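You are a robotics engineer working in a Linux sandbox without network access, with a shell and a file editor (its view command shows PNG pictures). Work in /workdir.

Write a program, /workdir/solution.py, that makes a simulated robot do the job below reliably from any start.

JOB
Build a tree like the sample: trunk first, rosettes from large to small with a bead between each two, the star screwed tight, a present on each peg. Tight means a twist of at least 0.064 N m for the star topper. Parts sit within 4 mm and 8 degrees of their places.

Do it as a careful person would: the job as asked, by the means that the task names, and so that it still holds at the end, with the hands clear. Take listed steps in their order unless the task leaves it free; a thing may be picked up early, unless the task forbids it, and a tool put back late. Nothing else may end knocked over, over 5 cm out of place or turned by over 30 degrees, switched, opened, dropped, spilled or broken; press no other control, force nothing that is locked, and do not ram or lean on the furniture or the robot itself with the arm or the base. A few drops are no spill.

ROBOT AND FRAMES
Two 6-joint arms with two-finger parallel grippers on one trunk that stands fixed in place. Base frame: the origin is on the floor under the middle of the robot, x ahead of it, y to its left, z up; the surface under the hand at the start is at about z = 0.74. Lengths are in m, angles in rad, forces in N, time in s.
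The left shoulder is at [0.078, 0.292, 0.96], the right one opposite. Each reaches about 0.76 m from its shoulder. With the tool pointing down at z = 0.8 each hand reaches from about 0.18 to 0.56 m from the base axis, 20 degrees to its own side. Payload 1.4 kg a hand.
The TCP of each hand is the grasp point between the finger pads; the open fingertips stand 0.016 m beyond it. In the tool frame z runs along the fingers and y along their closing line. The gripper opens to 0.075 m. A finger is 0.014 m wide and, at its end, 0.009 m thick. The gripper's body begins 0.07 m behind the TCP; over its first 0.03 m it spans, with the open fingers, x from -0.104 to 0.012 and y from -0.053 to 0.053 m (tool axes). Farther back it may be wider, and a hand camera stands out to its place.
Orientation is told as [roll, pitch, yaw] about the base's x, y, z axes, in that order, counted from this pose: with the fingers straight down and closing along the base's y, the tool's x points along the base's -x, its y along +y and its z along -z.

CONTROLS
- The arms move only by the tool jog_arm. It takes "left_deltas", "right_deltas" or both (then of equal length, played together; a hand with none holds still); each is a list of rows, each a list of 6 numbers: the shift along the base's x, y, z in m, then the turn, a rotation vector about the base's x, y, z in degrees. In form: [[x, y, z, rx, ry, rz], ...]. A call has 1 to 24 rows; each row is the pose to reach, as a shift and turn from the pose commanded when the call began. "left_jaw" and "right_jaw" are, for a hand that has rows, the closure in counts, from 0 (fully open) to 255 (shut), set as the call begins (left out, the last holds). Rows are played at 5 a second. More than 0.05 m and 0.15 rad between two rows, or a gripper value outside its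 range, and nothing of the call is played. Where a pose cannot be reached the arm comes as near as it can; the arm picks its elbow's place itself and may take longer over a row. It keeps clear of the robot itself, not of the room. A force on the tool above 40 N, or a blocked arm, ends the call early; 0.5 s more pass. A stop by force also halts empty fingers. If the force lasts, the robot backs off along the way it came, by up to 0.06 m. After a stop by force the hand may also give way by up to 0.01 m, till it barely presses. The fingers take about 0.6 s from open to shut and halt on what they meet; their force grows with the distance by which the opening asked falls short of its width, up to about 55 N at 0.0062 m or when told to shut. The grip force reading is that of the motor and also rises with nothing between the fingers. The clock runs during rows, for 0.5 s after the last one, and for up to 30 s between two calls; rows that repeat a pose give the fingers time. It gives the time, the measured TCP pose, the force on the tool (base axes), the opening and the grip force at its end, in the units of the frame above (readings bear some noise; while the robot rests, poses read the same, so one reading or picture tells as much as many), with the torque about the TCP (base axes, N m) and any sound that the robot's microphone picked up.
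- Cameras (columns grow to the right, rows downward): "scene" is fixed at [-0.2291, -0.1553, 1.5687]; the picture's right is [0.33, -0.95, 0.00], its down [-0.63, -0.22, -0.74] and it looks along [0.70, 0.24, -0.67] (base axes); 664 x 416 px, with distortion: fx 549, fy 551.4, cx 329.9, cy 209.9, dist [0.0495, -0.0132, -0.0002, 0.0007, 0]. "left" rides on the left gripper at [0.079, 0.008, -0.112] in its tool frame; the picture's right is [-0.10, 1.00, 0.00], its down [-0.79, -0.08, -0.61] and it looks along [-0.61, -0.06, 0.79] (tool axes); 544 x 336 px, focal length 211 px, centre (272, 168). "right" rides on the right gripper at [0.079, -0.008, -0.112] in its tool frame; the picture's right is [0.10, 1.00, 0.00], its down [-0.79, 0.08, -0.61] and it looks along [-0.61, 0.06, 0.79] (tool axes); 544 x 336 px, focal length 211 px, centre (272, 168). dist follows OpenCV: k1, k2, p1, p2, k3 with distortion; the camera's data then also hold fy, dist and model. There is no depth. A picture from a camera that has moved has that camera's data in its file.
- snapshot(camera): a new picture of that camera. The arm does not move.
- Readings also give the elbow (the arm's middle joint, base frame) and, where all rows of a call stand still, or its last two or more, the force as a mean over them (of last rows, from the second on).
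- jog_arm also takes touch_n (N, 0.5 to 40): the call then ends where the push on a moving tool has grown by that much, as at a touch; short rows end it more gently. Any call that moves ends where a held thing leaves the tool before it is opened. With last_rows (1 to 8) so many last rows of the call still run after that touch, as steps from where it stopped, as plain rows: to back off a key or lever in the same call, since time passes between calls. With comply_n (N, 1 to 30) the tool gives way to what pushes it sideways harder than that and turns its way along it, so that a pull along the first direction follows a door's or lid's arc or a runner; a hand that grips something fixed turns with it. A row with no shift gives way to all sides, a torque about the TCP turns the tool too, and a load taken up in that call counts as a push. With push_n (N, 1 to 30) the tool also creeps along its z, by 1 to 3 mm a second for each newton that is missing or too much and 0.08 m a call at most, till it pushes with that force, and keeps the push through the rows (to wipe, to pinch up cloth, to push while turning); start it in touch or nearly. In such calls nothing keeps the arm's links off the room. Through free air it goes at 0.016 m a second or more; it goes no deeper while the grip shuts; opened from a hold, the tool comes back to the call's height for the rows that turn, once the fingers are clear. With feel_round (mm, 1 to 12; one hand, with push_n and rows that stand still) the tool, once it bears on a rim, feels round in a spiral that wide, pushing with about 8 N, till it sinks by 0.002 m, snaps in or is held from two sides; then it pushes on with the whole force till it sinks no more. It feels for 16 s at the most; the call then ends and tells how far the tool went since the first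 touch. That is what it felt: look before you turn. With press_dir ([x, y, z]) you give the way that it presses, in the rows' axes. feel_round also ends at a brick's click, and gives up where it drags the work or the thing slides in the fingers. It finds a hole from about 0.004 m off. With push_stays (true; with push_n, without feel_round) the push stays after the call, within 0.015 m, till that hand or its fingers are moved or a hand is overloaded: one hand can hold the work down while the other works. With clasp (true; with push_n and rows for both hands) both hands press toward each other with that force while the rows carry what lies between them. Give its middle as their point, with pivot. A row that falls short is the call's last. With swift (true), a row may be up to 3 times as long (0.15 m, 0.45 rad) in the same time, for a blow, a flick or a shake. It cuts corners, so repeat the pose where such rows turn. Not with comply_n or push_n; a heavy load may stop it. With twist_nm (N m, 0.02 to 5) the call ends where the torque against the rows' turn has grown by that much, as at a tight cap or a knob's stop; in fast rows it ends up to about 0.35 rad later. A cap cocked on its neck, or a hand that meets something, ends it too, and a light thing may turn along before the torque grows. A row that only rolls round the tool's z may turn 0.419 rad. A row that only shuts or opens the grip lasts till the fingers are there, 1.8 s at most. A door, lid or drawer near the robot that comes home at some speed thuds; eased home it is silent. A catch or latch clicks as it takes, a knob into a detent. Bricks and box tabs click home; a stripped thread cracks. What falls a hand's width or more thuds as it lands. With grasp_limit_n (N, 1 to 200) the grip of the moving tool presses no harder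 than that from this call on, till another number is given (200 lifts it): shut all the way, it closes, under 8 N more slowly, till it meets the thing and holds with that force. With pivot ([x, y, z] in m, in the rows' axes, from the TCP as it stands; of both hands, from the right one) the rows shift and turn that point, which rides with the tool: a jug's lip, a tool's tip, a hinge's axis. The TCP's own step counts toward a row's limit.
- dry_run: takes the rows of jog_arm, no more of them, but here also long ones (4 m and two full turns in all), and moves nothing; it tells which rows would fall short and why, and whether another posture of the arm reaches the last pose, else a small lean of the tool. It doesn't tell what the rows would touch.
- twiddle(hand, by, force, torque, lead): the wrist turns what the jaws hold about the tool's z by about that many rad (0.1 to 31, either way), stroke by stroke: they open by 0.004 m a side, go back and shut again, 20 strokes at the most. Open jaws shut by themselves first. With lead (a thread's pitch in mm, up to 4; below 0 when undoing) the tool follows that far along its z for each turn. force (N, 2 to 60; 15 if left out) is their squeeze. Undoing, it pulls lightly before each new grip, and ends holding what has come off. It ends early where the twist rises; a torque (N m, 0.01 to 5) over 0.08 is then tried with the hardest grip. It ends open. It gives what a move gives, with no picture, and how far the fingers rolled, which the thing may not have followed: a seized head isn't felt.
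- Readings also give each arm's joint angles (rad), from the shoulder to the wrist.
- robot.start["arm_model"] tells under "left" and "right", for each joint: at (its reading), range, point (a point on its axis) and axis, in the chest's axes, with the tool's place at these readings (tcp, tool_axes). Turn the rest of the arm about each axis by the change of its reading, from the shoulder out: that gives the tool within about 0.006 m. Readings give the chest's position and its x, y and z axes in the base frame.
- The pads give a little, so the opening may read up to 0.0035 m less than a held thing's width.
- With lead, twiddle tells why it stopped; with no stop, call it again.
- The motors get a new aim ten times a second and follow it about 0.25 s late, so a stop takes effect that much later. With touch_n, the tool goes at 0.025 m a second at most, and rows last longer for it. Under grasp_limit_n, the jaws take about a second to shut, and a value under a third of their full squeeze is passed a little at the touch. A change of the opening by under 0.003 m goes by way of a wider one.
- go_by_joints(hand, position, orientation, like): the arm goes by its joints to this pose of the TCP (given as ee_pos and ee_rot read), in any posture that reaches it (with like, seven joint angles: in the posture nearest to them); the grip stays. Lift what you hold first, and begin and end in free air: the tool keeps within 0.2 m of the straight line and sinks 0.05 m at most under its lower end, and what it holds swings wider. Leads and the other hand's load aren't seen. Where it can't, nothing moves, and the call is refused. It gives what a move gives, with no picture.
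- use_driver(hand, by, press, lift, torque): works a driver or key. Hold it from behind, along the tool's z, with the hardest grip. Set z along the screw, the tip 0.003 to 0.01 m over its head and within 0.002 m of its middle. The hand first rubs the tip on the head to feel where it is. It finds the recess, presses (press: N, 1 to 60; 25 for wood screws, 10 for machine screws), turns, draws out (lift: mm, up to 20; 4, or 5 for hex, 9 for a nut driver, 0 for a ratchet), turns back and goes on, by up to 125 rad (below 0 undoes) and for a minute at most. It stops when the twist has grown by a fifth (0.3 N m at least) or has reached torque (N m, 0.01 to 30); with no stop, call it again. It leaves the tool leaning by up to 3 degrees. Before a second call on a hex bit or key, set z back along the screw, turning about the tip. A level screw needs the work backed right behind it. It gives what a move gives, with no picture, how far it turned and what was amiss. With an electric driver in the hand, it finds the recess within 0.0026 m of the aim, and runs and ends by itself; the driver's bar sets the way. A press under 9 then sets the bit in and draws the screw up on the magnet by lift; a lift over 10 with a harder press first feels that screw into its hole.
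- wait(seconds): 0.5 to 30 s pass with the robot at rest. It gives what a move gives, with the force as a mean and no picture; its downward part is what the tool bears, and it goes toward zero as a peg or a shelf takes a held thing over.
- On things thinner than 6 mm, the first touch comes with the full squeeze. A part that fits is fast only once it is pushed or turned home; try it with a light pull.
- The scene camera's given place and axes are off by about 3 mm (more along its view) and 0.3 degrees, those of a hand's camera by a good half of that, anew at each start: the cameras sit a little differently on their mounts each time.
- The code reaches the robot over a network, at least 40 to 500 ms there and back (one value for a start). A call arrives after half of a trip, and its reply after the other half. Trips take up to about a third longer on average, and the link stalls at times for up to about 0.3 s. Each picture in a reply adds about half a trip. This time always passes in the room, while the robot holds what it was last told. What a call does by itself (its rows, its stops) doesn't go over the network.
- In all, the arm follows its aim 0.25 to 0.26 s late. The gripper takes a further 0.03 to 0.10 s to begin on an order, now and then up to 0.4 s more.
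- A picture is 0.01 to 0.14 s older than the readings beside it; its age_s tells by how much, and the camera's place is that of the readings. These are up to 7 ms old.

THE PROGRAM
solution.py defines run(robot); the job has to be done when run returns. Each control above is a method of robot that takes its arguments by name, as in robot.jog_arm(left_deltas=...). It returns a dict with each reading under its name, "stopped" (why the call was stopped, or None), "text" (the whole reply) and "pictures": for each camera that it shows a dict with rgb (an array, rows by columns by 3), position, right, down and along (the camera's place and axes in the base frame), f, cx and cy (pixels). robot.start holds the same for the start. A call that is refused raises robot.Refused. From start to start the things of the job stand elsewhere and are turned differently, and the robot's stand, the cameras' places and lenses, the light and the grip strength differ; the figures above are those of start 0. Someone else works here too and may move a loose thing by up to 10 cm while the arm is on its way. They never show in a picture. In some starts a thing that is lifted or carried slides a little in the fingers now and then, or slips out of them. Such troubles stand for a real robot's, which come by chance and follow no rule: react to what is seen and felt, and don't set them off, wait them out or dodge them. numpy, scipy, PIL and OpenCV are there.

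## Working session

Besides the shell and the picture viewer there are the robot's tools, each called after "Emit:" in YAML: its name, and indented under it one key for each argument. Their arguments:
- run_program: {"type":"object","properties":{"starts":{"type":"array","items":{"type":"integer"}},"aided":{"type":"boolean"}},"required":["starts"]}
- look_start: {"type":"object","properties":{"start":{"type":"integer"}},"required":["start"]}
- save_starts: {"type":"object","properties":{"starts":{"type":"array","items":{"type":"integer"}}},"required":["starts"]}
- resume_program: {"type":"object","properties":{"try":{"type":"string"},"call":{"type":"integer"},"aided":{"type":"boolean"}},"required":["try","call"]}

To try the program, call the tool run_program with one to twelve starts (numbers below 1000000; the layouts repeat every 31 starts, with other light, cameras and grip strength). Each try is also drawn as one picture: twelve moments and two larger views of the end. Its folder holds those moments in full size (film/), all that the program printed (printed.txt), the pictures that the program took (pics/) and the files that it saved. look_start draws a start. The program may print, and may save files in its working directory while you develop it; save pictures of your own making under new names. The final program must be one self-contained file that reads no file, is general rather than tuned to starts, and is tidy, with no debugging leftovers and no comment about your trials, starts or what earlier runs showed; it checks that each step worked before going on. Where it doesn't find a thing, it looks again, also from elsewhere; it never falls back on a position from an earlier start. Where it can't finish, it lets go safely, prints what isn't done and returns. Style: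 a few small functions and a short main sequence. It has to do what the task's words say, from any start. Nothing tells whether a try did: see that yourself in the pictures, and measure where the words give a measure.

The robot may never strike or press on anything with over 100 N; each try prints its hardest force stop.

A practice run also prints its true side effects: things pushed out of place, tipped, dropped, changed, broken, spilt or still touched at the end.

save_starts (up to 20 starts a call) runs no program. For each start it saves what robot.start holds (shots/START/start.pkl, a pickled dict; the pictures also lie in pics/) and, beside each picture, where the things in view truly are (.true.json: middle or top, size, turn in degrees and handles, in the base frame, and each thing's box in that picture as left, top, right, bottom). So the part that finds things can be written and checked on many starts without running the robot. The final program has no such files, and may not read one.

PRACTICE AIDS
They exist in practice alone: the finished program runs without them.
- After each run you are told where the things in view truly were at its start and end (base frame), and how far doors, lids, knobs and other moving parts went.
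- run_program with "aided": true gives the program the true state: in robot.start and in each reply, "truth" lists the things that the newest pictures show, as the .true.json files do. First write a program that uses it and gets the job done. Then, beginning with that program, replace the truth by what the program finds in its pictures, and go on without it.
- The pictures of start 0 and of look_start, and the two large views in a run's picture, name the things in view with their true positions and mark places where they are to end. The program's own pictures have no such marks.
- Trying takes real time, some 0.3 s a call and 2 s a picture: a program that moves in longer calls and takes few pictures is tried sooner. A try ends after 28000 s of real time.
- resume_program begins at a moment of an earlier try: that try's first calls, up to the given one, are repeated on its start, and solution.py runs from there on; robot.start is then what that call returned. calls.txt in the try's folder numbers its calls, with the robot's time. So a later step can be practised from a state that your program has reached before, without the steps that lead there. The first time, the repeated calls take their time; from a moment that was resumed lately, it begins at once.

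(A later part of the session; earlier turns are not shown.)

```bash
cd /workdir && cat src/p5_job.py; cat dev/debug.py dev/e7.py
```

```text
TAPS = [(ahead / 1000, aside / 1000) for ahead, aside in
        [(-.5, 0), (-1.5, 0), (-1, 1.5), (-1, -1.5), (-2.5, 0), (0.5, 0), (-2, 1.5), (-2, -1.5), (0, 2), (0, -2)]]


@dataclass
class Grasp:
    side: str
    thing: Thing
    yaw: float
    tilt: float
    width: float
    gap: float = -1.0
    merit: float = -1.0

    @property
    def opening(self):
        return min(self.width + (0.045 if self.thing.kind == "star" else 0.022), FULL_OPENING)

    def pose(self, foot=None):
        foot = self.thing.pose.p if foot is None else foot
        corner = foot + UP * GRIP_HEIGHTS[self.thing.kind] + GRIP_DEPTH * heading(self.yaw)
        return Pose.aimed(corner, self.yaw, self.tilt, PAD_CORNER)

    def hover(self):
        rise = self.thing.height - GRIP_HEIGHTS[self.thing.kind] + 0.014
        return self.pose().shifted(UP * rise - 0.015 * heading(self.yaw))


@dataclass
class Hold:
    """A part in a hand; `grip` is its pose in the tool's axes."""
    side: str
    thing: Thing
    grip: Pose
    width: float

    @property
    def tilt(self):
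        return np.degrees(np.arctan2(-self.grip.R[0, 2], -self.grip.R[2, 2]))

    @property
    def shape(self):
        return SHAPES["star's foot" if self.thing.kind == "star" else self.thing.kind]

    def tool_for(self, foot, yaw, tilt=None):
        """The tool's pose that puts the part's foot there, upright unless the tool is tilted further about the pads."""
        pose = Pose.aimed(foot, yaw, self.tilt, self.grip.p)
        pads = foot + UP * (GRIP_HEIGHTS[self.thing.kind] + 0.005)
        return pose.turned(pose.R[:, 1] * np.radians(self.tilt - (tilt or self.tilt)), pads)

    def spheres(self):
        thing, rim = self.thing, self.thing.radius - 0.01
        if thing.kind == "rosette":
            spheres = [(*(rim * heading(angle) + UP * 0.008), 0.011) for angle in range(0, 360, 20)]
        else:
            spheres = [(0, 0, z, thing.radius) for z in (thing.radius * 0.8, thing.height - thing.radius * 0.8)]
        return np.array([(*self.grip.world(np.array(sphere[:3])), sphere[3]) for sphere in spheres])


class Job:
    def __init__(self, robot):
        self.hands, self.bench, self.hold = Hands(robot), Bench(), None

    # Getting about

    def space(self, side, opening=None, things=None, alone=False):
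        columns = self.bench.columns(self.bench.things() if things is None else things)
        load = self.hold.spheres() if self.hold and self.hold.side == side else None
        return Space(side, columns, self.hands.opening(side) if opening is None else opening, load,
                     None if alone else self.hands.spheres(OTHER[side]))

    def go(self, side, goal, opening=None):
        way = self.space(side, opening).route(self.hands.pose(side), goal)
        if way is None and not (self.hold and self.hold.side != side):
            self.park(OTHER[side], detour=False)
            way = self.space(side, opening).route(self.hands.pose(side), goal)
        if way is None:
            raise Trouble(f"the {side} arm has no free way")
        self.hands.move(side, *[pose for via in way[:-1] for pose in (via, via)], goal, opening=opening)
        self.hands.trust_reading(side, 0.6)

    def park(self, side, detour=True):
        goal = Pose.aimed(np.array([0.33, 0.38 * OUTWARD[side], 1.02]), 15 * OUTWARD[side], 30)
        if detour:
            self.go(side, goal)
        else:
            self.hands.move(side, *self.space(side).route(self.hands.pose(side), goal) or [])

    def make_room(self, side, *poses):
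        """Parks the other arm if it is near any of these poses."""
        if any(self.space(side).gap(pose) < min(0.03, self.space(side, alone=True).gap(pose)) for pose in poses):
            self.park(OTHER[side])

    def survey(self, shift=0.0):
        """Looks over the table from three poses of each hand and through the scene camera."""
        pictures = []
        for x, y, z, yaw, tilt in ((.27, .15, 1.04, -5, 8), (.34, .17, 1.06, -15, 33), (.32, .36, 1.05, 5, 22)):
            for side in SIDES:
                goal = Pose.aimed(np.array([x, (y + shift) * OUTWARD[side], z]), yaw * OUTWARD[side], tilt)
                self.go(side, goal, FULL_OPENING)
                pictures.append(self.hands.snap(side))
        pictures.append(self.hands.snap("scene"))
        if not self.bench.stand and not self.bench.calibrate(self.hands.calibrations, pictures):
            raise Trouble("the stand is not to be seen")
        self.bench.update(pictures)

    # Taking and leaving parts

    def grasps(self, thing, side, things, to_rod):
        """Ways for one hand to take a part among these things, each with its merit."""
        outward, rod = radial(side, thing.pose.p), self.bench.stand.p
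        headings = [(outward + off, 2 * RADII[thing.kind], abs(off) * 2e-5) for off in range(-90, 91, 10)]
        if thing.kind == "star":
            plate = bearing(thing.pose.R[:, 0])
            headings = [(plate + quarter + off, 0.048 if quarter % 180 else 0.010,
                         abs(off) * 1e-4 + (0.005 if quarter % 180 else 0))
                        for quarter in range(0, 360, 90) for off in (-16, -8, 0, 8, 16)]
        columns = self.bench.columns([other for other in things if other is not thing])
        for tilt in (25, 30, 35, 40, 44, 47, 50, 53, 56, 59):
            over_rod = Pose.aimed(rod + UP * (GRIP_HEIGHTS[thing.kind] + HOVER), radial(side, rod), tilt, PAD_CORNER)
            if to_rod and posture(side, over_rod)[2] < 0.006:
                continue
            for yaw, width, cost in headings:
                grasp = Grasp(side, thing, yaw, tilt, width)
                space = Space(side, columns, grasp.opening)
                grasp.gap = min(space.gap(grasp.pose()), space.gap(grasp.hover()))
                grasp.merit = min(grasp.gap, 0.012) - cost - abs(tilt - 46) * 1e-4
                yield grasp

    def best_grasp(self, candidates, sides=SIDES, things=None, to_rod=False):
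        things = self.bench.things() if things is None else things
        grasps = (grasp for thing in candidates for side in sides for grasp in self.grasps(thing, side, things, to_rod))
        return max(grasps, key=lambda grasp: grasp.merit, default=None)

    def close_look(self, grasp):
        """The part's pose as the hand's camera finds it from above its hover pose and from there, or None."""
        side, thing, hover = grasp.side, grasp.thing, grasp.hover()
        space = self.space(side, grasp.opening)
        highs = [hover.turned(hover.R[:, 1] * np.radians(angle), thing.pose.p).shifted(UP * up - heading(grasp.yaw) * back)
                 for angle, up, back in ((22, .02, .01), (18, .03, .03), (10, .05, .04), (0, .06, .03), (0, .03, .02))]
        pictures = []
        for pose in max(highs, key=lambda high: min(space.gap(high), 0.012)), hover:
            self.go(side, pose, grasp.opening)
            self.hands.move(side, *[self.hands.aim(side)] * 4)
            pictures.append(self.hands.snap(side))
        pose = thing.pose
        if thing.kind == "star":
            pose = star_pose(pictures, pose.p, radius=0.02) or pose
        for radius in 0.025, 0.004:
            fits = [locate(picture, SHAPES[thing.kind], pose, radius) for picture in pictures]
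            pose = Pose(triangulate(pictures, [fit.pose.p for fit in fits], TABLE), pose.R)
        return pose if min(fit.support for fit in fits) > 0.5 and abs(pose.p[2] - TABLE) < 0.009 else None

    def pick(self, candidates, sides=SIDES, to_rod=False):
        for _ in range(3):
            grasp = self.best_grasp(candidates, sides, to_rod=to_rod)
            if grasp is None or grasp.gap < -0.003:
                raise Trouble("the part is not to be seen" if grasp is None else "no hand can get at the part")
            side, thing, planned = grasp.side, grasp.thing, grasp.thing.pose
            self.make_room(side, grasp.hover(), grasp.pose())
            seen = self.close_look(grasp)
            if seen is None:
                raise Trouble(f"the {thing.kind} is not where it was")
            thing.pose = Pose(at_height(seen.p, TABLE), seen.R)
            turned = abs(wrap(bearing(seen.R[:, 0]) - bearing(planned.R[:, 0]), 180))
            if np.linalg.norm(seen.p - planned.p) < 0.01 and turned < 12:
                return self.take(grasp, seen)
            candidates = [thing]
        raise Trouble("the part does not stay put")

    def take(self, grasp, seen):
        side, thing, goal = grasp.side, grasp.thing, grasp.pose(seen.p)
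        above = goal.shifted(UP * 0.006)
        self.hands.move(side, goal.shifted(UP * 0.018), above, step=0.012)
        self.hands.trust_reading(side, 0.7)
        self.hands.move(side, goal, step=0.003)
        self.hands.settle(side, goal, (0.002, 0.0012))
        width = self.hands.set_fingers(side, 0, GRIP_FORCE)
        tool = self.hands.pose(side)
        if not -0.006 < width - grasp.width < 0.004:
            self.hands.set_fingers(side, grasp.opening)
            self.hands.move(side, grasp.hover())
            raise Trouble(f"the fingers closed to {width * 1000:.0f} mm on the {thing.kind}")
        plate = tool.yaw + (90 if grasp.width > 0.04 else 0)
        foot = tool.local(seen.p) * [1, 0, 1]
        self.hold = Hold(side, thing, Pose(foot, Pose.upright(seen.p, plate).seen_from(tool).R), width)
        self.bench.loose.remove(thing)
        self.hands.move(side, goal.shifted(UP * 0.04), step=0.015)

    def let_go(self):
        """Opens the fingers and draws the hand back from the part."""
        side, thing, width = self.hold.side, self.hold.thing, self.hold.width
        self.hold = None
        self.hands.set_fingers(side, min(width + (0.04 if thing.kind == "star" else 0.014), FULL_OPENING))
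        here = self.hands.aim(side)
        self.hands.move(side, here.shifted(UP * 0.012 - heading(here.yaw) * (RADII[thing.kind] + 0.025)), step=0.015)

    def free_spot(self, thing, side, taker, tilt):
        """A heading and place to stand a part with one hand, where `taker` can get it with the tree built."""
        others = [other for other in self.bench.loose if other is not thing]
        later = [*others, *self.bench.whole_tree()]
        columns = self.bench.columns(later)
        hull = cv2.convexHull(self.bench.table.astype(np.float32))
        spots = [np.array([x, y, TABLE]) for x in np.arange(0.3, 0.7, 0.02) for y in np.arange(-0.5, 0.5, 0.02)
                 if cv2.pointPolygonTest(hull, (x, y), True) > 0]
        room = gaps_to_columns(np.c_[spots, np.full(len(spots), thing.radius)], columns)
        needed = [self.best_grasp([other], to_rod=other.kind != "present") for other in others]
        needed = [(grasp, grasp.pose()) for grasp in needed if grasp]
        lanes = [arm_spheres(*posture(grasp.side, pose)[:2], pose, grasp.opening) for grasp, pose in needed]
        for k in np.argsort(-room)[:np.sum(room > 0.015)]:
            trial = Thing(thing.kind, Pose.upright(spots[k]), thing.radius)
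            if lanes and gaps_to_columns(np.vstack(lanes), np.array([[*spots[k][:2], thing.radius, TABLE + thing.height]])).min() < 0.008:
                continue
            for yaw in radial(side, spots[k]) + np.array([0, -20, 20, -40, 40]):
                leave = Grasp(side, trial, yaw, tilt, 2 * RADII[thing.kind])
                space = Space(side, self.bench.columns([*others, *self.bench.tree]), leave.opening)
                if min(space.gap(leave.pose()), space.gap(leave.pose().shifted(-0.04 * heading(yaw)))) > min(0.008, space.gap(leave.hover()) - 0.02) > 0 \
                        and self.best_grasp([trial], [taker], later).gap > 0.008:
                    return spots[k], yaw
        raise Trouble("there is no free place on the table")

    def set_down(self, taker=None):
        hold = self.hold
        spot, yaw = self.free_spot(hold.thing, hold.side, taker or hold.side, hold.tilt)
        goal = hold.tool_for(spot, yaw)
        self.make_room(hold.side, goal, goal.shifted(UP * 0.04))
        self.go(hold.side, goal.shifted(UP * 0.04))
        self.hands.move(hold.side, goal.shifted(-UP * 0.002), step=0.008)
        hold.thing.pose = Pose.upright(spot, bearing(self.hands.pose(hold.side).carrying(hold.grip).R[:, 0]))
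        self.bench.loose.append(hold.thing)
        self.let_go()

    # Fitting parts onto the rod and the pegs

    def watch(self, side, point, worker, elevations):
        """Brings one hand's camera to where it sees a point from beside the hand that works there."""
        space = self.space(side, FULL_OPENING)
        space.other_arm = np.vstack([arm_spheres(*posture(OTHER[side], worker)[:2], worker, self.hold.width),
                                     np.c_[worker.world(self.hold.spheres()[:, :3]), self.hold.spheres()[:, 3]]])
        views = []
        for off, distance, elevation in itertools.product(range(-40, 41, 10), (.25, .28, .31), elevations):
            yaw = radial(side, point) + off
            camera = point + distance * (UP * np.tan(np.radians(elevation)) - heading(yaw))
            pose = Pose.aimed(camera, yaw, 60 - elevation, CAMERA)
            sight = np.c_[np.linspace(camera, point, 30)[10:-3], np.zeros(17)]
            views.append((min(space.gap(pose), 0.025) + min(gaps_to_columns(sight, space.columns).min(), 0.012)
                          + 0.02 * abs(np.sin(np.radians(yaw - worker.yaw))) - 0.02 * distance - abs(off) * 3e-5, pose))
        pose = max(views, key=lambda view: view[0])[1]
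        if np.linalg.norm(pose.p - self.hands.pose(side).p) > 0.012 or self.hands.opening(side) < 0.07:
            self.go(side, pose, FULL_OPENING)

    def offset_from(self, pin, shape):
        """The held part's foot as seen from the top of a pin, by both hands' cameras."""
        hold = self.hold
        part = self.hands.pose(hold.side).carrying(hold.grip)
        rows, gaps = [], []
        for side in (hold.side, OTHER[hold.side]):
            picture = self.hands.snap(side)
            foot = locate(picture, hold.shape, part, 0.012, 0.008, "dark")
            top = locate(picture, shape, pin, 0.012, 0.004, "green", lean=0.015)
            if min(foot.support, top.support) < 0.4:
                raise Trouble(f"the {side} camera does not show the {hold.thing.kind} over its pin")
            rows.append(unit(cross(top.pose.p - picture.pose.p, UP)))
            gaps.append(rows[-1] @ (foot.pose.p - top.pose.p))
        rise = unit(cross(rows[-1], pin.p - picture.pose.p))
        return np.linalg.solve([*rows, rise], [*gaps, rise @ (foot.pose.p - top.pose.p)])

    def foot(self):
        return self.hands.pose(self.hold.side).world(self.hold.grip.p)

    def line_up(self, pin, shape, yaw, hover):
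        """Brings the held part just over a pin; returns the pin's top as the carrying arm reckons it."""
        hold = self.hold
        for _ in range(3):
            offset = self.offset_from(pin, shape)
            top = self.foot() - offset
            if np.linalg.norm(offset[:2]) < 0.003:
< truncated lines 280-281 >
...         self.hands.move(hold.side, hold.tool_for(top + UP * hover, yaw), step=0.005)
            self.hands.trust_reading(hold.side, 0.6)
        goal = hold.tool_for(top + UP * 0.004, yaw)
        self.hands.move(hold.side, goal, step=0.004)
        self.hands.settle(hold.side, goal, (0.0007, 0.003), hold.grip.p)
        return top

    def sink(self, top, yaw, depth):
        """Lowers the part onto a pin, lifting it and trying a little aside where it catches; True once it is that deep."""
        hold, way = self.hold, []
        for ahead, aside in TAPS:
            spot, level = top + ahead * heading(yaw) + aside * heading(yaw + 90), self.foot()[2]
            way = [at_height(spot, level + 0.004)] * 2 if way else []
            while True:
                way.append(at_height(spot, level - 0.008))
                self.hands.move(hold.side, *(hold.tool_for(point, yaw) for point in way), step=0.003)
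                if self.foot()[2] < top[2] - depth:
                    return True
                if self.foot()[2] > level - 0.002:
                    break
                way, level = [], self.foot()[2]
        return False

    def bring_to_rod(self):
        """Carries the held part over the rod and lines it up; returns the rod's tip and the hand's heading."""
        hold, tip = self.hold, self.bench.stand.p
        yaw = radial(hold.side, tip)
        over = hold.tool_for(tip + UP * HOVER, yaw)
        self.make_room(hold.side, over)
        self.go(hold.side, over.shifted(UP * 0.012))
        self.hands.move(hold.side, over, step=0.006)
        self.watch(OTHER[hold.side], tip + UP * 0.01, over, [4])
        return self.line_up(self.bench.stand, bare_rod(self.bench.stack_top), yaw, HOVER), yaw

    def thread(self):
        """Slips the held part onto the rod and guides it down onto the stack."""
        hold, seat = self.hold, self.bench.stack_top
        tip, yaw = self.bring_to_rod()
        if not self.sink(tip, yaw, min(0.02, ROD_TOP - seat - 0.008)):
            self.hands.move(hold.side, hold.tool_for(tip + UP * HOVER, yaw), step=0.01)
            raise Trouble(f"the {hold.thing.kind} does not go onto the rod")
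        tilt = max(hold.tilt, 59) if ROD_TOP - seat > 0.085 else hold.tilt
        space = self.space(hold.side, things=self.bench.things())
        space.load, start, way = None, self.foot()[2], []
        for z in np.arange(seat + 0.003 + tip[2] - ROD_TOP, start, 0.008)[::-1]:
            pose = hold.tool_for(at_height(tip, z), yaw, np.interp(start - z, (0, 0.05), (hold.tilt, tilt)))
            if start - z > 0.06 and space.gap(pose) < 0.001:
                break
            way.append(pose)
        self.hands.move(hold.side, *way)
        self.let_go()
        self.check_seat(hold, Pose.upright(at_height(tip, seat + tip[2] - ROD_TOP)))
        hold.thing.pose = Pose.upright(at_height(self.bench.stand.p, seat))
        self.bench.tree.append(hold.thing)

    def check_seat(self, hold, seat):
        fit = locate(self.hands.snap(hold.side), SHAPES[hold.thing.kind], seat, 0.012)
        if fit.support < 0.35 or np.linalg.norm(fit.pose.p - seat.p) > 0.007:
            print(f"the {hold.thing.kind} does not sit in its place", fit.support, fit.pose.p - seat.p)

    def peg_heading(self, side, peg):
        """The heading from which the hand has most room at a peg."""
        hold, space = self.hold, self.space(side, self.hold.width + 0.014, alone=True)
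        space.load, seat, outward = None, at_height(peg.p, DECK), radial(side, peg.p)
        return max(outward + np.arange(-90, 91, 5), key=lambda yaw: -abs(yaw - outward) * 5e-5 + min(
            0.012, *(space.gap(hold.tool_for(seat + shift, yaw)) for shift in (0, UP * 0.025, UP * 0.012 - heading(yaw) * 0.04))))

    def fit_on_peg(self):
        """Sets the held present onto the peg on its arm's side."""
        hold, peg = self.hold, self.bench.peg(self.hold.side)
        yaw = self.peg_heading(hold.side, peg)
        over = hold.tool_for(peg.p + UP * HOVER + 0.004 * unit(at_height(peg.p - self.bench.stand.p, 0)), yaw)
        self.make_room(hold.side, over)
        self.go(hold.side, over.shifted(UP * 0.02))
        self.hands.move(hold.side, over, step=0.006)
        self.watch(OTHER[hold.side], peg.p + UP * 0.005, over, [15, 22, 30])
        top = self.line_up(peg, SHAPES["peg"], yaw, HOVER)
        if not self.sink(top, yaw, 0.006):
            self.hands.move(hold.side, over, step=0.01)
            raise Trouble("the present does not go onto its peg")
        seat = at_height(self.foot(), top[2] - PEG_HEIGHT)
        self.hands.move(hold.side, hold.tool_for(seat - UP * 0.004, yaw), step=0.003)
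        self.let_go()
        self.check_seat(hold, Pose.upright(seat))
        hold.thing.pose = Pose.upright(at_height(peg.p, DECK))
        self.bench.presents[hold.side] = hold.thing

    # The star

    def swing(self, side, axis, degrees, **options):
        """Turns the hand about an upright axis."""
        start = self.hands.aim(side)
        turns = np.linspace(0, np.radians(degrees), int(abs(degrees) / 6) + 2)[1:]
        return self.hands.play(side, [start.turned(UP * angle, axis) for angle in turns], **options)

    def start_star(self):
        """Sets the held star onto the thread and gives it its first turn."""
        hold = self.hold
        tip, yaw = self.bring_to_rod()
        if not self.sink(tip, yaw, 0.003):
            self.hands.move(hold.side, hold.tool_for(tip + UP * HOVER, yaw), step=0.01)
            raise Trouble("the star does not go onto the thread")
        axis = self.foot()
        self.hands.move(hold.side, hold.tool_for(axis - UP * 0.003, yaw))
        self.park(OTHER[hold.side])
        self.swing(hold.side, axis, -45)
        hold.thing.pose = Pose.upright(at_height(self.bench.stand.p, ROD_TOP - 0.005),
                                       bearing(self.hands.pose(hold.side).carrying(hold.grip).R[:, 0]))
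        self.hold = None
        self.hands.set_fingers(hold.side, FULL_OPENING)
        return hold.thing, axis

    def stroke(self, side, star, axis):
        """Takes the star anew and gives it a quarter turn; returns the twist at which it stopped, if it did."""
        plate, middle = bearing(star.pose.R[:, 0]), radial(side, axis)
        yaw = middle + 45 + wrap(plate - middle - 45, 90)
        width = 0.010 if abs(wrap(plate - yaw, 180)) < 45 else 0.047
        centre = at_height(axis, axis[2] + 0.049)
        here, goal = self.hands.aim(side), Pose.aimed(centre, yaw, 70)
        clear = [Pose.aimed(centre + UP * 0.03 - 0.03 * heading(angle), angle, 70) for angle in np.linspace(here.yaw, yaw, 4)]
        self.hands.move(side, *clear, clear[-1], goal.shifted(UP * 0.008), goal, angle=0.145)
        self.hands.settle(side, goal, (0.0015, 0.002), np.zeros(3))
        closed = self.hands.set_fingers(side, 0, GRIP_FORCE)
        if abs(closed - width) > 0.005:
            self.hands.set_fingers(side, FULL_OPENING)
            raise Trouble(f"the fingers closed to {closed * 1000:.0f} mm on the star")
        stop = self.swing(side, axis, middle - 45 - yaw, twist_nm=0.12)
        twist = self.hands.state[side + "_wrist_torque"][2]
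        star.pose = Pose.upright(star.pose.p, plate + self.hands.pose(side).yaw - yaw)
        self.hands.set_fingers(side, FULL_OPENING)
        return twist if stop else None

    def parts(self, kind, radius=None):
        return [thing for thing in self.bench.loose
                if thing.kind == kind and (radius is None or abs(thing.radius - radius) < 0.0045)]

    def stack(self, kind, radius):
        if not self.hold:
            self.pick(self.parts(kind, radius), to_rod=True)
        self.thread()


def run(robot):
    job = Job(robot)
    job.survey()
    for kind, radius in TREE[:-1]:
        for attempt in range(3):
            try:
                job.stack(kind, radius)
                break
            except Trouble as trouble:
                print("trouble:", trouble)
                if job.hold and job.hands.opening(job.hold.side) < job.hold.width - 0.005:
                    job.hold = None
                if job.hold and attempt:
                    job.set_down()
                if not job.hold:
                    job.survey()
        else:
            break
    for side in SIDES:
        job.park(side)


# ---------------- development only ----------------
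import pickle, time, traceback
np.set_printoptions(precision=1, suppress=True, linewidth=200)
_LOG = open("log.txt", "w"); _PICS = []; _FITS = []; _J = []
def _log(*a):
    t = _J[0].hands.state["time"] if _J else 0
    print("%6.1f" % t, *a, file=_LOG); _LOG.flush()
def print_both(*a):
    _log("PRINT", *a); __import__("builtins").print(*a)
_print = print
def print(*a, **k):
    if k: return _print(*a, **k)
    _log("PRINT", *a); _print(*a)
def _wrap(owner, name, after=None, before=None):
    f = getattr(owner, name) if not isinstance(owner, dict) else owner[name]
    def g(*a, **k):
        if before: before(*a, **k)
        r = f(*a, **k)
        if after: after(r, *a, **k)
        return r
    if isinstance(owner, dict): owner[name] = g
    else: setattr(owner, name, g)
def _mm(v): return (np.asarray(v) * 1e3).round(1).tolist()
_wrap(Job, "__init__", lambda r, s, *a: _J.append(s))
class _Spy:
    def __init__(s, robot): s.r = robot; s.start = robot.start; s.n = 0; s.Refused = robot.Refused; s.truth = None
    def __getattr__(s, name):
        def call(**k):
            r = getattr(s.r, name)(**k); s.n += 1
            if name == "snapshot": s.last = r; s.truth = r.get("truth")
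            if r.get("stopped") or r.get("heard") or any("reach" in x for x in r): _log("CALL", s.n, name, "stopped:", r.get("stopped"), "heard:", r.get("heard"), [x for x in r if "reach" in x])
            return r
        return call
def _snapped(p, s, name):
    p.n = len(_PICS)
    _PICS.append(dict(name=name, data=s.robot.last["pictures"][name], pose=(p.pose.p, p.pose.R), truth=s.robot.truth, call=s.robot.n,
                      state={a: b for a, b in s.state.items() if a not in ("pictures", "truth", "text")}))
_wrap(Hands, "snap", _snapped)
def _located(fit, picture, shape, pose, *a, **k):
    if hasattr(picture, "n"):
        _FITS.append(dict(n=picture.n, shape=(shape.colours, shape.pieces, shape.shown), start=(pose.p, pose.R), fit=(fit.pose.p, fit.pose.R), support=fit.support))
        _log("   locate #%d" % picture.n, picture.name, shape.colours[-1], "sup %.2f" % fit.support, _mm(fit.pose.p - pose.p))
_wrap(globals(), "locate", _located)
def _lag(s, side): return _mm(s.read(side).p - s.told[side].p)
_wrap(Hands, "play", lambda r, s, side, poses, **k: _log("      play", s.robot.n, side[0], len(poses), "at", _mm(s.pose(side).world(PAD_CORNER)), "yt %.0f %.0f" % (s.pose(side).yaw, s.pose(side).tilt), "lag", _lag(s, side), "w %.1f" % (s.opening(side) * 1e3), "F", s.state[side + "_wrist_force"], "Tz", s.state[side + "_wrist_torque"][2], r or ""))
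_wrap(Job, "take", lambda r, s, g, seen: _log("took; width %.1f" % (s.hold.width * 1e3), "foot-corner", _mm(g.pose().R @ (s.hold.grip.p - PAD_CORNER))),
      lambda s, g, seen: _log("TAKE", g.thing.kind, "r%.0f" % (g.thing.radius * 1e3), g.side, "yaw%+.0f tilt %d gap %.0f" % (wrap(g.yaw - radial(g.side, seen.p)), g.tilt, g.gap * 1e3), _mm(seen.p), "call", s.hands.robot.n))
_wrap(Job, "offset_from", lambda r, s, *a, **k: _log("offset", _mm(r), "top-pin", _mm(s.foot() - r - a[0].p)))
_wrap(Job, "sink", lambda r, s, top, *a, **k: _log("sink", r, _mm(s.foot() - top)))
_wrap(Job, "survey", lambda r, s, *a, **k: _log("SURVEY", _mm(s.bench.stand.p), "yaw %.1f" % bearing(s.bench.stand.R[:, 0]), [(t.kind[:2], round(t.radius * 1e3), *np.round(t.pose.p[:2] * 1e3).astype(int).tolist()) for t in s.bench.loose]))
_wrap(Job, "stroke", lambda r, s, side, star, axis: _log("stroke", r, "plate %.0f" % bearing(star.pose.R[:, 0]), [(t["name"][:4], t["centre"], t["yaw"], t["tilt"]) for t in s.hands.state.get("truth", []) if t["name"] in ("star topper", "tree stand")]))
_run = run
def run(robot):
    try:
        _run(_Spy(robot))
    except Exception:
        _log(traceback.format_exc()); _print(traceback.format_exc()[-600:])
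    finally:
        cal = {n: c.values for n, c in _J[0].hands.calibrations.items()}
        pickle.dump((_PICS, _FITS, cal), open("debug.pkl", "wb"))


def taps(job, top, yaw, catch, n=9):
    H, hold = job.hands, job.hold
    a, b = heading(yaw), heading(yaw + 90)
    res = {}
    for k in range(n):
        for name, (x0, x1) in dict(A=(0, 0), B=(-1.5, -1.5), C=(-3, 2), D=(-3, -3), E=(2, -7)).items():
            off = b * (0, .001, -.001)[k % 3]
            up = at_height(top, catch + 0.007) + a * x0 / 1e3 + off
            mid = at_height(top, catch) + a * x0 / 1e3 + off
            low = at_height(top, catch - 0.008) + a * x1 / 1e3 + off
            H.move(hold.side, hold.tool_for(up + UP * .003, yaw), step=.01); H.move(hold.side, *(hold.tool_for(p, yaw) for p in (up, mid, low)), step=0.003)
            res.setdefault(name, []).append(round((job.foot()[2] - catch) * 1e3))
    for name, v in res.items(): _log("EXP", name, v)
    H.move(hold.side, hold.tool_for(top + UP * 0.02, yaw), step=0.01)


def run(robot):
    job = Job(robot); job.survey(); H = job.hands; y = job.bench.stand.p
    if abs(y[0] - 0.488) < .006 and abs(y[1] - .07) < .006:
        thing = job.best_grasp(job.parts("present"), ["left"]).thing; g = job.best_grasp([thing], ["left"]); hover = g.hover()
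        high = hover.turned(hover.R[:, 1] * np.radians(22), thing.pose.p).shifted(UP * .02 - heading(g.yaw) * .01)
        for pose in (high, hover, high, hover, hover.shifted(UP * .06 - .03 * heading(g.yaw)), hover):
            job.go("left", pose, g.opening); out = []
            for k in range(4):
                q = H.snap("left"); out.append((_mm(q.pose.p), _mm(locate(q, SHAPES["present"], thing.pose, .03).pose.p - thing.pose.p)))
                if k: H.move("left", *[H.aim("left")] * 3)
            _log("EXP", *out)
        job.park("left")
        for side in SIDES:
            job.pick(job.parts("present"), [side]); job.fit_on_peg(); job.park(side)
        job.pick(job.parts("star"), to_rod=True); side = job.hold.side
        star, axis = job.start_star()
        for k in range(30):
            if job.stroke(side, star, axis) is not None:
                for j in range(2):
                    H.snap(side); job.stroke(side, star, axis)
                break
            axis = axis - UP * 0.00025
        job.park(side)
        return
    job.pick(job.parts("bead"), ["left" if y[1] > 0 else "right"], to_rod=True)
    tip, yaw = job.bring_to_rod()
    H.move(job.hold.side, job.hold.tool_for(tip - UP * .007, yaw), step=.003)
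    H.move(job.hold.side, job.hold.tool_for(tip - UP * .007 + heading(yaw) * .004, yaw), job.hold.tool_for(tip - UP * .018 + heading(yaw) * .004, yaw), step=.003)
    catch = job.foot()[2]; _log("EXP catch", _mm(job.foot() - tip))
    taps(job, tip, yaw, catch)
```

```bash
cd /workdir && sed -n 272,290p src/p5_job.py; cat dev/an.py dev/lib.py dev/l2.py dev/p1.py; ls runs/013_start0 runs/013_start0/film | head -40
```

```text
    def line_up(self, pin, shape, yaw, hover):
        """Brings the held part just over a pin; returns the pin's top as the carrying arm reckons it."""
        hold = self.hold
        for _ in range(3):
            offset = self.offset_from(pin, shape)
            top = self.foot() - offset
            if np.linalg.norm(offset[:2]) < 0.003:
                break
            self.hands.move(hold.side, hold.tool_for(top + UP * hover, yaw), step=0.005)
            self.hands.trust_reading(hold.side, 0.6)
        goal = hold.tool_for(top + UP * 0.004, yaw)
        self.hands.move(hold.side, goal, step=0.004)
        self.hands.settle(hold.side, goal, (0.0007, 0.003), hold.grip.p)
        return top

    def sink(self, top, yaw, depth):
        """Lowers the part onto a pin, lifting it and trying a little aside where it catches; True once it is that deep."""
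        hold, way = self.hold, []
"usage: an.py RUN n1 n2 ... : crops of the fits in these pictures"
import sys; sys.path.insert(0,'/workdir/dev')
from lib import *; setup(globals())
def load_run(run):
    P,F,cal=pickle.load(open(f'/workdir/runs/{run}/debug.pkl','rb'))[:3]
    return P,F,cal
def pic(P,n):
    d=P[n]; p=Picture(d['name'],d['data']); p.pose=Pose(*d['pose']); return p
def show(run,ns,sc=3,h=45,nc=5):
    P,F,cal=load_run(run); ims=[]
    for n in ns:
        p=pic(P,n); fs=[f for f in F if f['n']==n]
        if fs: ims.append(crop(p,[(Shape(*f['shape']),Pose(*f['fit'])) for f in fs],sc,h,f"#{n} "+' '.join('%.2f'%f['support'] for f in fs)))
        else: ims.append(cv2.resize(P[n]['data']['rgb'][::-1,::-1,::-1] if p.name!='scene' else P[n]['data']['rgb'][...,::-1],(2*h*sc,2*h*sc*336//544)))
    tile(ims,min(nc,len(ims)))
if __name__=='__main__':
    show(sys.argv[1],[int(a) for a in sys.argv[2:]])
import glob,pickle,sys,os
def load(upto=9):
    g={}
    src=''.join(open(f).read() for f in sorted(glob.glob('/workdir/src/p*.py')) if int(os.path.basename(f)[1])<=upto)
    import types; m=types.ModuleType('sol'); sys.modules['sol']=m
    open('/tmp/sol_dev.py','w').write(src)
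    exec(compile(src,'/tmp/sol_dev.py','exec'),m.__dict__); return {k:v for k,v in m.__dict__.items() if not k.startswith('__')}
import numpy as np,cv2
np.set_printoptions(precision=4,suppress=True,linewidth=200)
def tile(ims,nc,f='/workdir/dev/a.png'):
    ims=list(ims); h=max(i.shape[0] for i in ims); w=max(i.shape[1] for i in ims)
    ims=[np.pad(i,((0,h-i.shape[0]),(0,w-i.shape[1]),(0,0))) for i in ims]
    while len(ims)%nc: ims.append(np.zeros_like(ims[0]))
    cv2.imwrite(f,np.vstack([np.hstack(ims[i:i+nc]) for i in range(0,len(ims),nc)]))
K={'tree trunk':'trunk','spacer bead':'bead','paper rosette':'rosette','round present':'present','star topper':'star'}
def setup(g,upto=9):
    g.update(load(upto)); globals().update(load(upto))
def readpose(st,h): return Pose(np.array(st[h+'_ee_pos']),Rotation.from_euler('xyz',st[h+'_ee_rot']).as_matrix()@TOOL_DOWN)
def crop(p,items,sc=5,h=32,text=''):
    "items: list of (shape,pose); crop round the first"
    px=[p.project(pose.world(outline(p,shape,pose)[0])) for shape,pose in items]
    c=np.round(px[0].mean(0) if len(px[0]) else p.project(items[0][1].p)).astype(int); c=np.clip(c,0,np.array(p.light.shape[::-1]))
    im=np.pad((255*p.linear[:,:,::-1]**(1/2.2)).astype(np.uint8),((h,h),(h,h),(0,0)))[c[1]:c[1]+2*h,c[0]:c[0]+2*h]
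    im=cv2.resize(im,None,fx=sc,fy=sc,interpolation=cv2.INTER_CUBIC)
    for u in (np.vstack(px)-c+h+.5)*sc-.5: cv2.circle(im,tuple(np.round(u).astype(int).tolist()),1,(255,255,0),-1)
    if p.name!='scene': im=im[::-1,::-1].copy()
    cv2.putText(im,text,(3,15),0,.5,(255,0,255)); return im
from lib import *
import json
setup(globals(),1)
def layout(s):
    T={}
    for f in glob.glob(f'shots/{s}/pics/*.true.json'):
        j=json.load(open(f))
        for t in (j if isinstance(j,list) else j['things']): T[(t['name'],tuple(t['centre']))]=t
    return list(T.values())
if __name__=='__main__':
  for s in range(31):
    T=layout(s); st=[t for t in T if t['name']=='tree stand']; sm=[t for t in T if t['name']=='sample tree']; P=[t for t in T if t['name'] in K]
    c=np.array([t['centre'][:2] for t in P]); o=''
    if st:
        S=Pose.upright(st[0]['centre'],wrap(st[0]['yaw']-90,180)); L=S.local(np.array([t['centre'] for t in P]))
        o=f"stand {st[0]['centre'][:2]} {wrap(st[0]['yaw']-90,180):.0f} local x {L[:,0].min():.2f} {L[:,0].max():.2f} y {L[:,1].min():.2f} {L[:,1].max():.2f}"
        if sm: o+=f" sample {S.local(np.array(sm[0]['centre']))[:2].round(2)} near {np.linalg.norm(c-sm[0]['centre'][:2],axis=1).min():.2f}"
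    print(s,len(P),c.min(0),c.max(0),o)
from lib import *
from l2 import layout
setup(globals(),3)
def columns(stand,loose,placed):
    C=[(-99.84,0,100,.875),(.06,.3,.07,1.04),(.06,-.3,.07,1.04),(*stand.p[:2],.004,ROD_TOP)]
    C+=[(*stand.world(np.array([x,y,0]))[:2],r,DECK) for x,y,r in [(-.048,0,.061),(0,0,.061),(.048,0,.061)]+[(x,y,.025) for x in(-.083,.083) for y in(-.035,.035)]]
    for t in loose+placed:
        if t.kind=='rosette': C+=[(*t.pose.p[:2],t.radius,t.pose.p[2]+.010),(*t.pose.p[:2],.0105,t.pose.p[2]+.019)]
        else: C.append((*t.pose.p[:2],t.radius,t.pose.p[2]+t.height))
    return np.array(C)
def best(side,foot,kind,cols,rod=None,yaws=None,op=None):
    sp=Space(side,cols,op or 2*RADII[kind]+.022); b=bearing(foot-arm_base(side)); out=[]
    for tilt in (25,30,35,40,44,47,50,53,56,60):
        if rod is not None and posture(side,Pose.aimed(rod+UP*(GRIP_HEIGHTS[kind]+.012),bearing(rod-arm_base(side)),tilt,PAD_CORNER))[2]<.005: continue
        for dy in (range(-90,91,10) if yaws is None else [wrap(y-b) for y in yaws]):
            P=Pose.aimed(foot+UP*GRIP_HEIGHTS[kind],b+dy,tilt,PAD_CORNER)
            g=min(sp.gap(P),sp.gap(P.shifted(UP*.03-.02*heading(b+dy))))
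            out.append((min(g,.012)-abs(dy)*2e-5-abs(tilt-46)*1e-4,g,side[0],round(dy),tilt))
    return max(out) if out else (-1,-1,side[0],0,0)
def fmt(o): return '%s%+d/%d:%.0f'%(o[2],o[3],o[4],o[1]*1e3)
for s in range(31):
    T=layout(s); st=[t for t in T if t['name']=='tree stand'][0]; stand=Pose.upright(at_height(st['centre'],ROD_TOP),st['yaw'])
    L=[Thing(K[t['name']],Pose.upright(at_height(t['centre'],TABLE),t['yaw']),t['size'][0]/2) for t in T if t['name'] in K]
    z=DECK; tree=[]
    for k,r in [('trunk',.015)]+[x for r in ROSETTE_RADII for x in(('rosette',r),('bead',.011))][:-1]+[('star',.025)]:
        tree.append(Thing(k,Pose.upright(at_height(stand.p,z)),r)); z+=HEIGHTS[k]
    o=[]
    for t in L:
        rest=[x for x in L if x is not t]
        if t.kind=='star':
            y=bearing(t.pose.R[:,0]); cols=columns(stand,[x for x in rest if x.kind=='present'],tree[:-1])
            a=max(best(h,t.pose.p,'star',cols,stand.p,[y+d+e for d in(0,180) for e in(-15,0,15)],.05) for h in SIDES); b=max(best(h,t.pose.p,'star',cols,stand.p,[y+d+e for d in(90,270) for e in(-5,0,5)],.075) for h in SIDES)
            o.append('star flat '+fmt(a)+(' tips '+fmt(b) if a[1]<.008 else ''))
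        elif t.kind=='present':
            a=max(best(h,t.pose.p,t.kind,columns(stand,[x for x in rest if x.kind=='present'],tree)) for h in SIDES)
            b=max(best(h,t.pose.p,t.kind,columns(stand,rest,tree[:1])) for h in SIDES)
            o.append('pres '+fmt(a)+(' early '+fmt(b) if a[1]<.008 else ''))
        else:
            a=max(best(h,t.pose.p,t.kind,columns(stand,rest,tree[:1]),stand.p) for h in SIDES)
            if a[1]<.004 or abs(a[3])>30 or a[4]<40: o.append(t.kind+' '+fmt(a))
    for sg in(-1,1):
        f=at_height(stand.world(np.array([sg*PEG_OFFSET,0,0])),DECK)
        o.append('peg '+' '.join(fmt(best(h,f,'present',columns(stand,[],tree),op=.036)) for h in SIDES if (h=='left')==(f[1]>stand.p[1])))
    sw=max((min(posture(h,Pose.aimed(at_height(stand.p,1.035),bearing(stand.p-arm_base(h))+d,tilt))[2] for d in(-45,0,45)),h[0],tilt) for h in SIDES for tilt in(70,80,90))
    print(s,' | '.join(o),'| stroke %.3f %s %d'%sw)
runs/013_start0:
calls.txt
debug.pkl
film
film.png
log.txt
pics
printed.txt
solution.py

runs/013_start0/film:
00_0s.png
01_35s.png
02_58s.png
03_88s.png
04_114s.png
05_141s.png
06_177s.png
07_230s.png
08_293s.png
09_390s.png
10_485s.png
11_585s.png
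```

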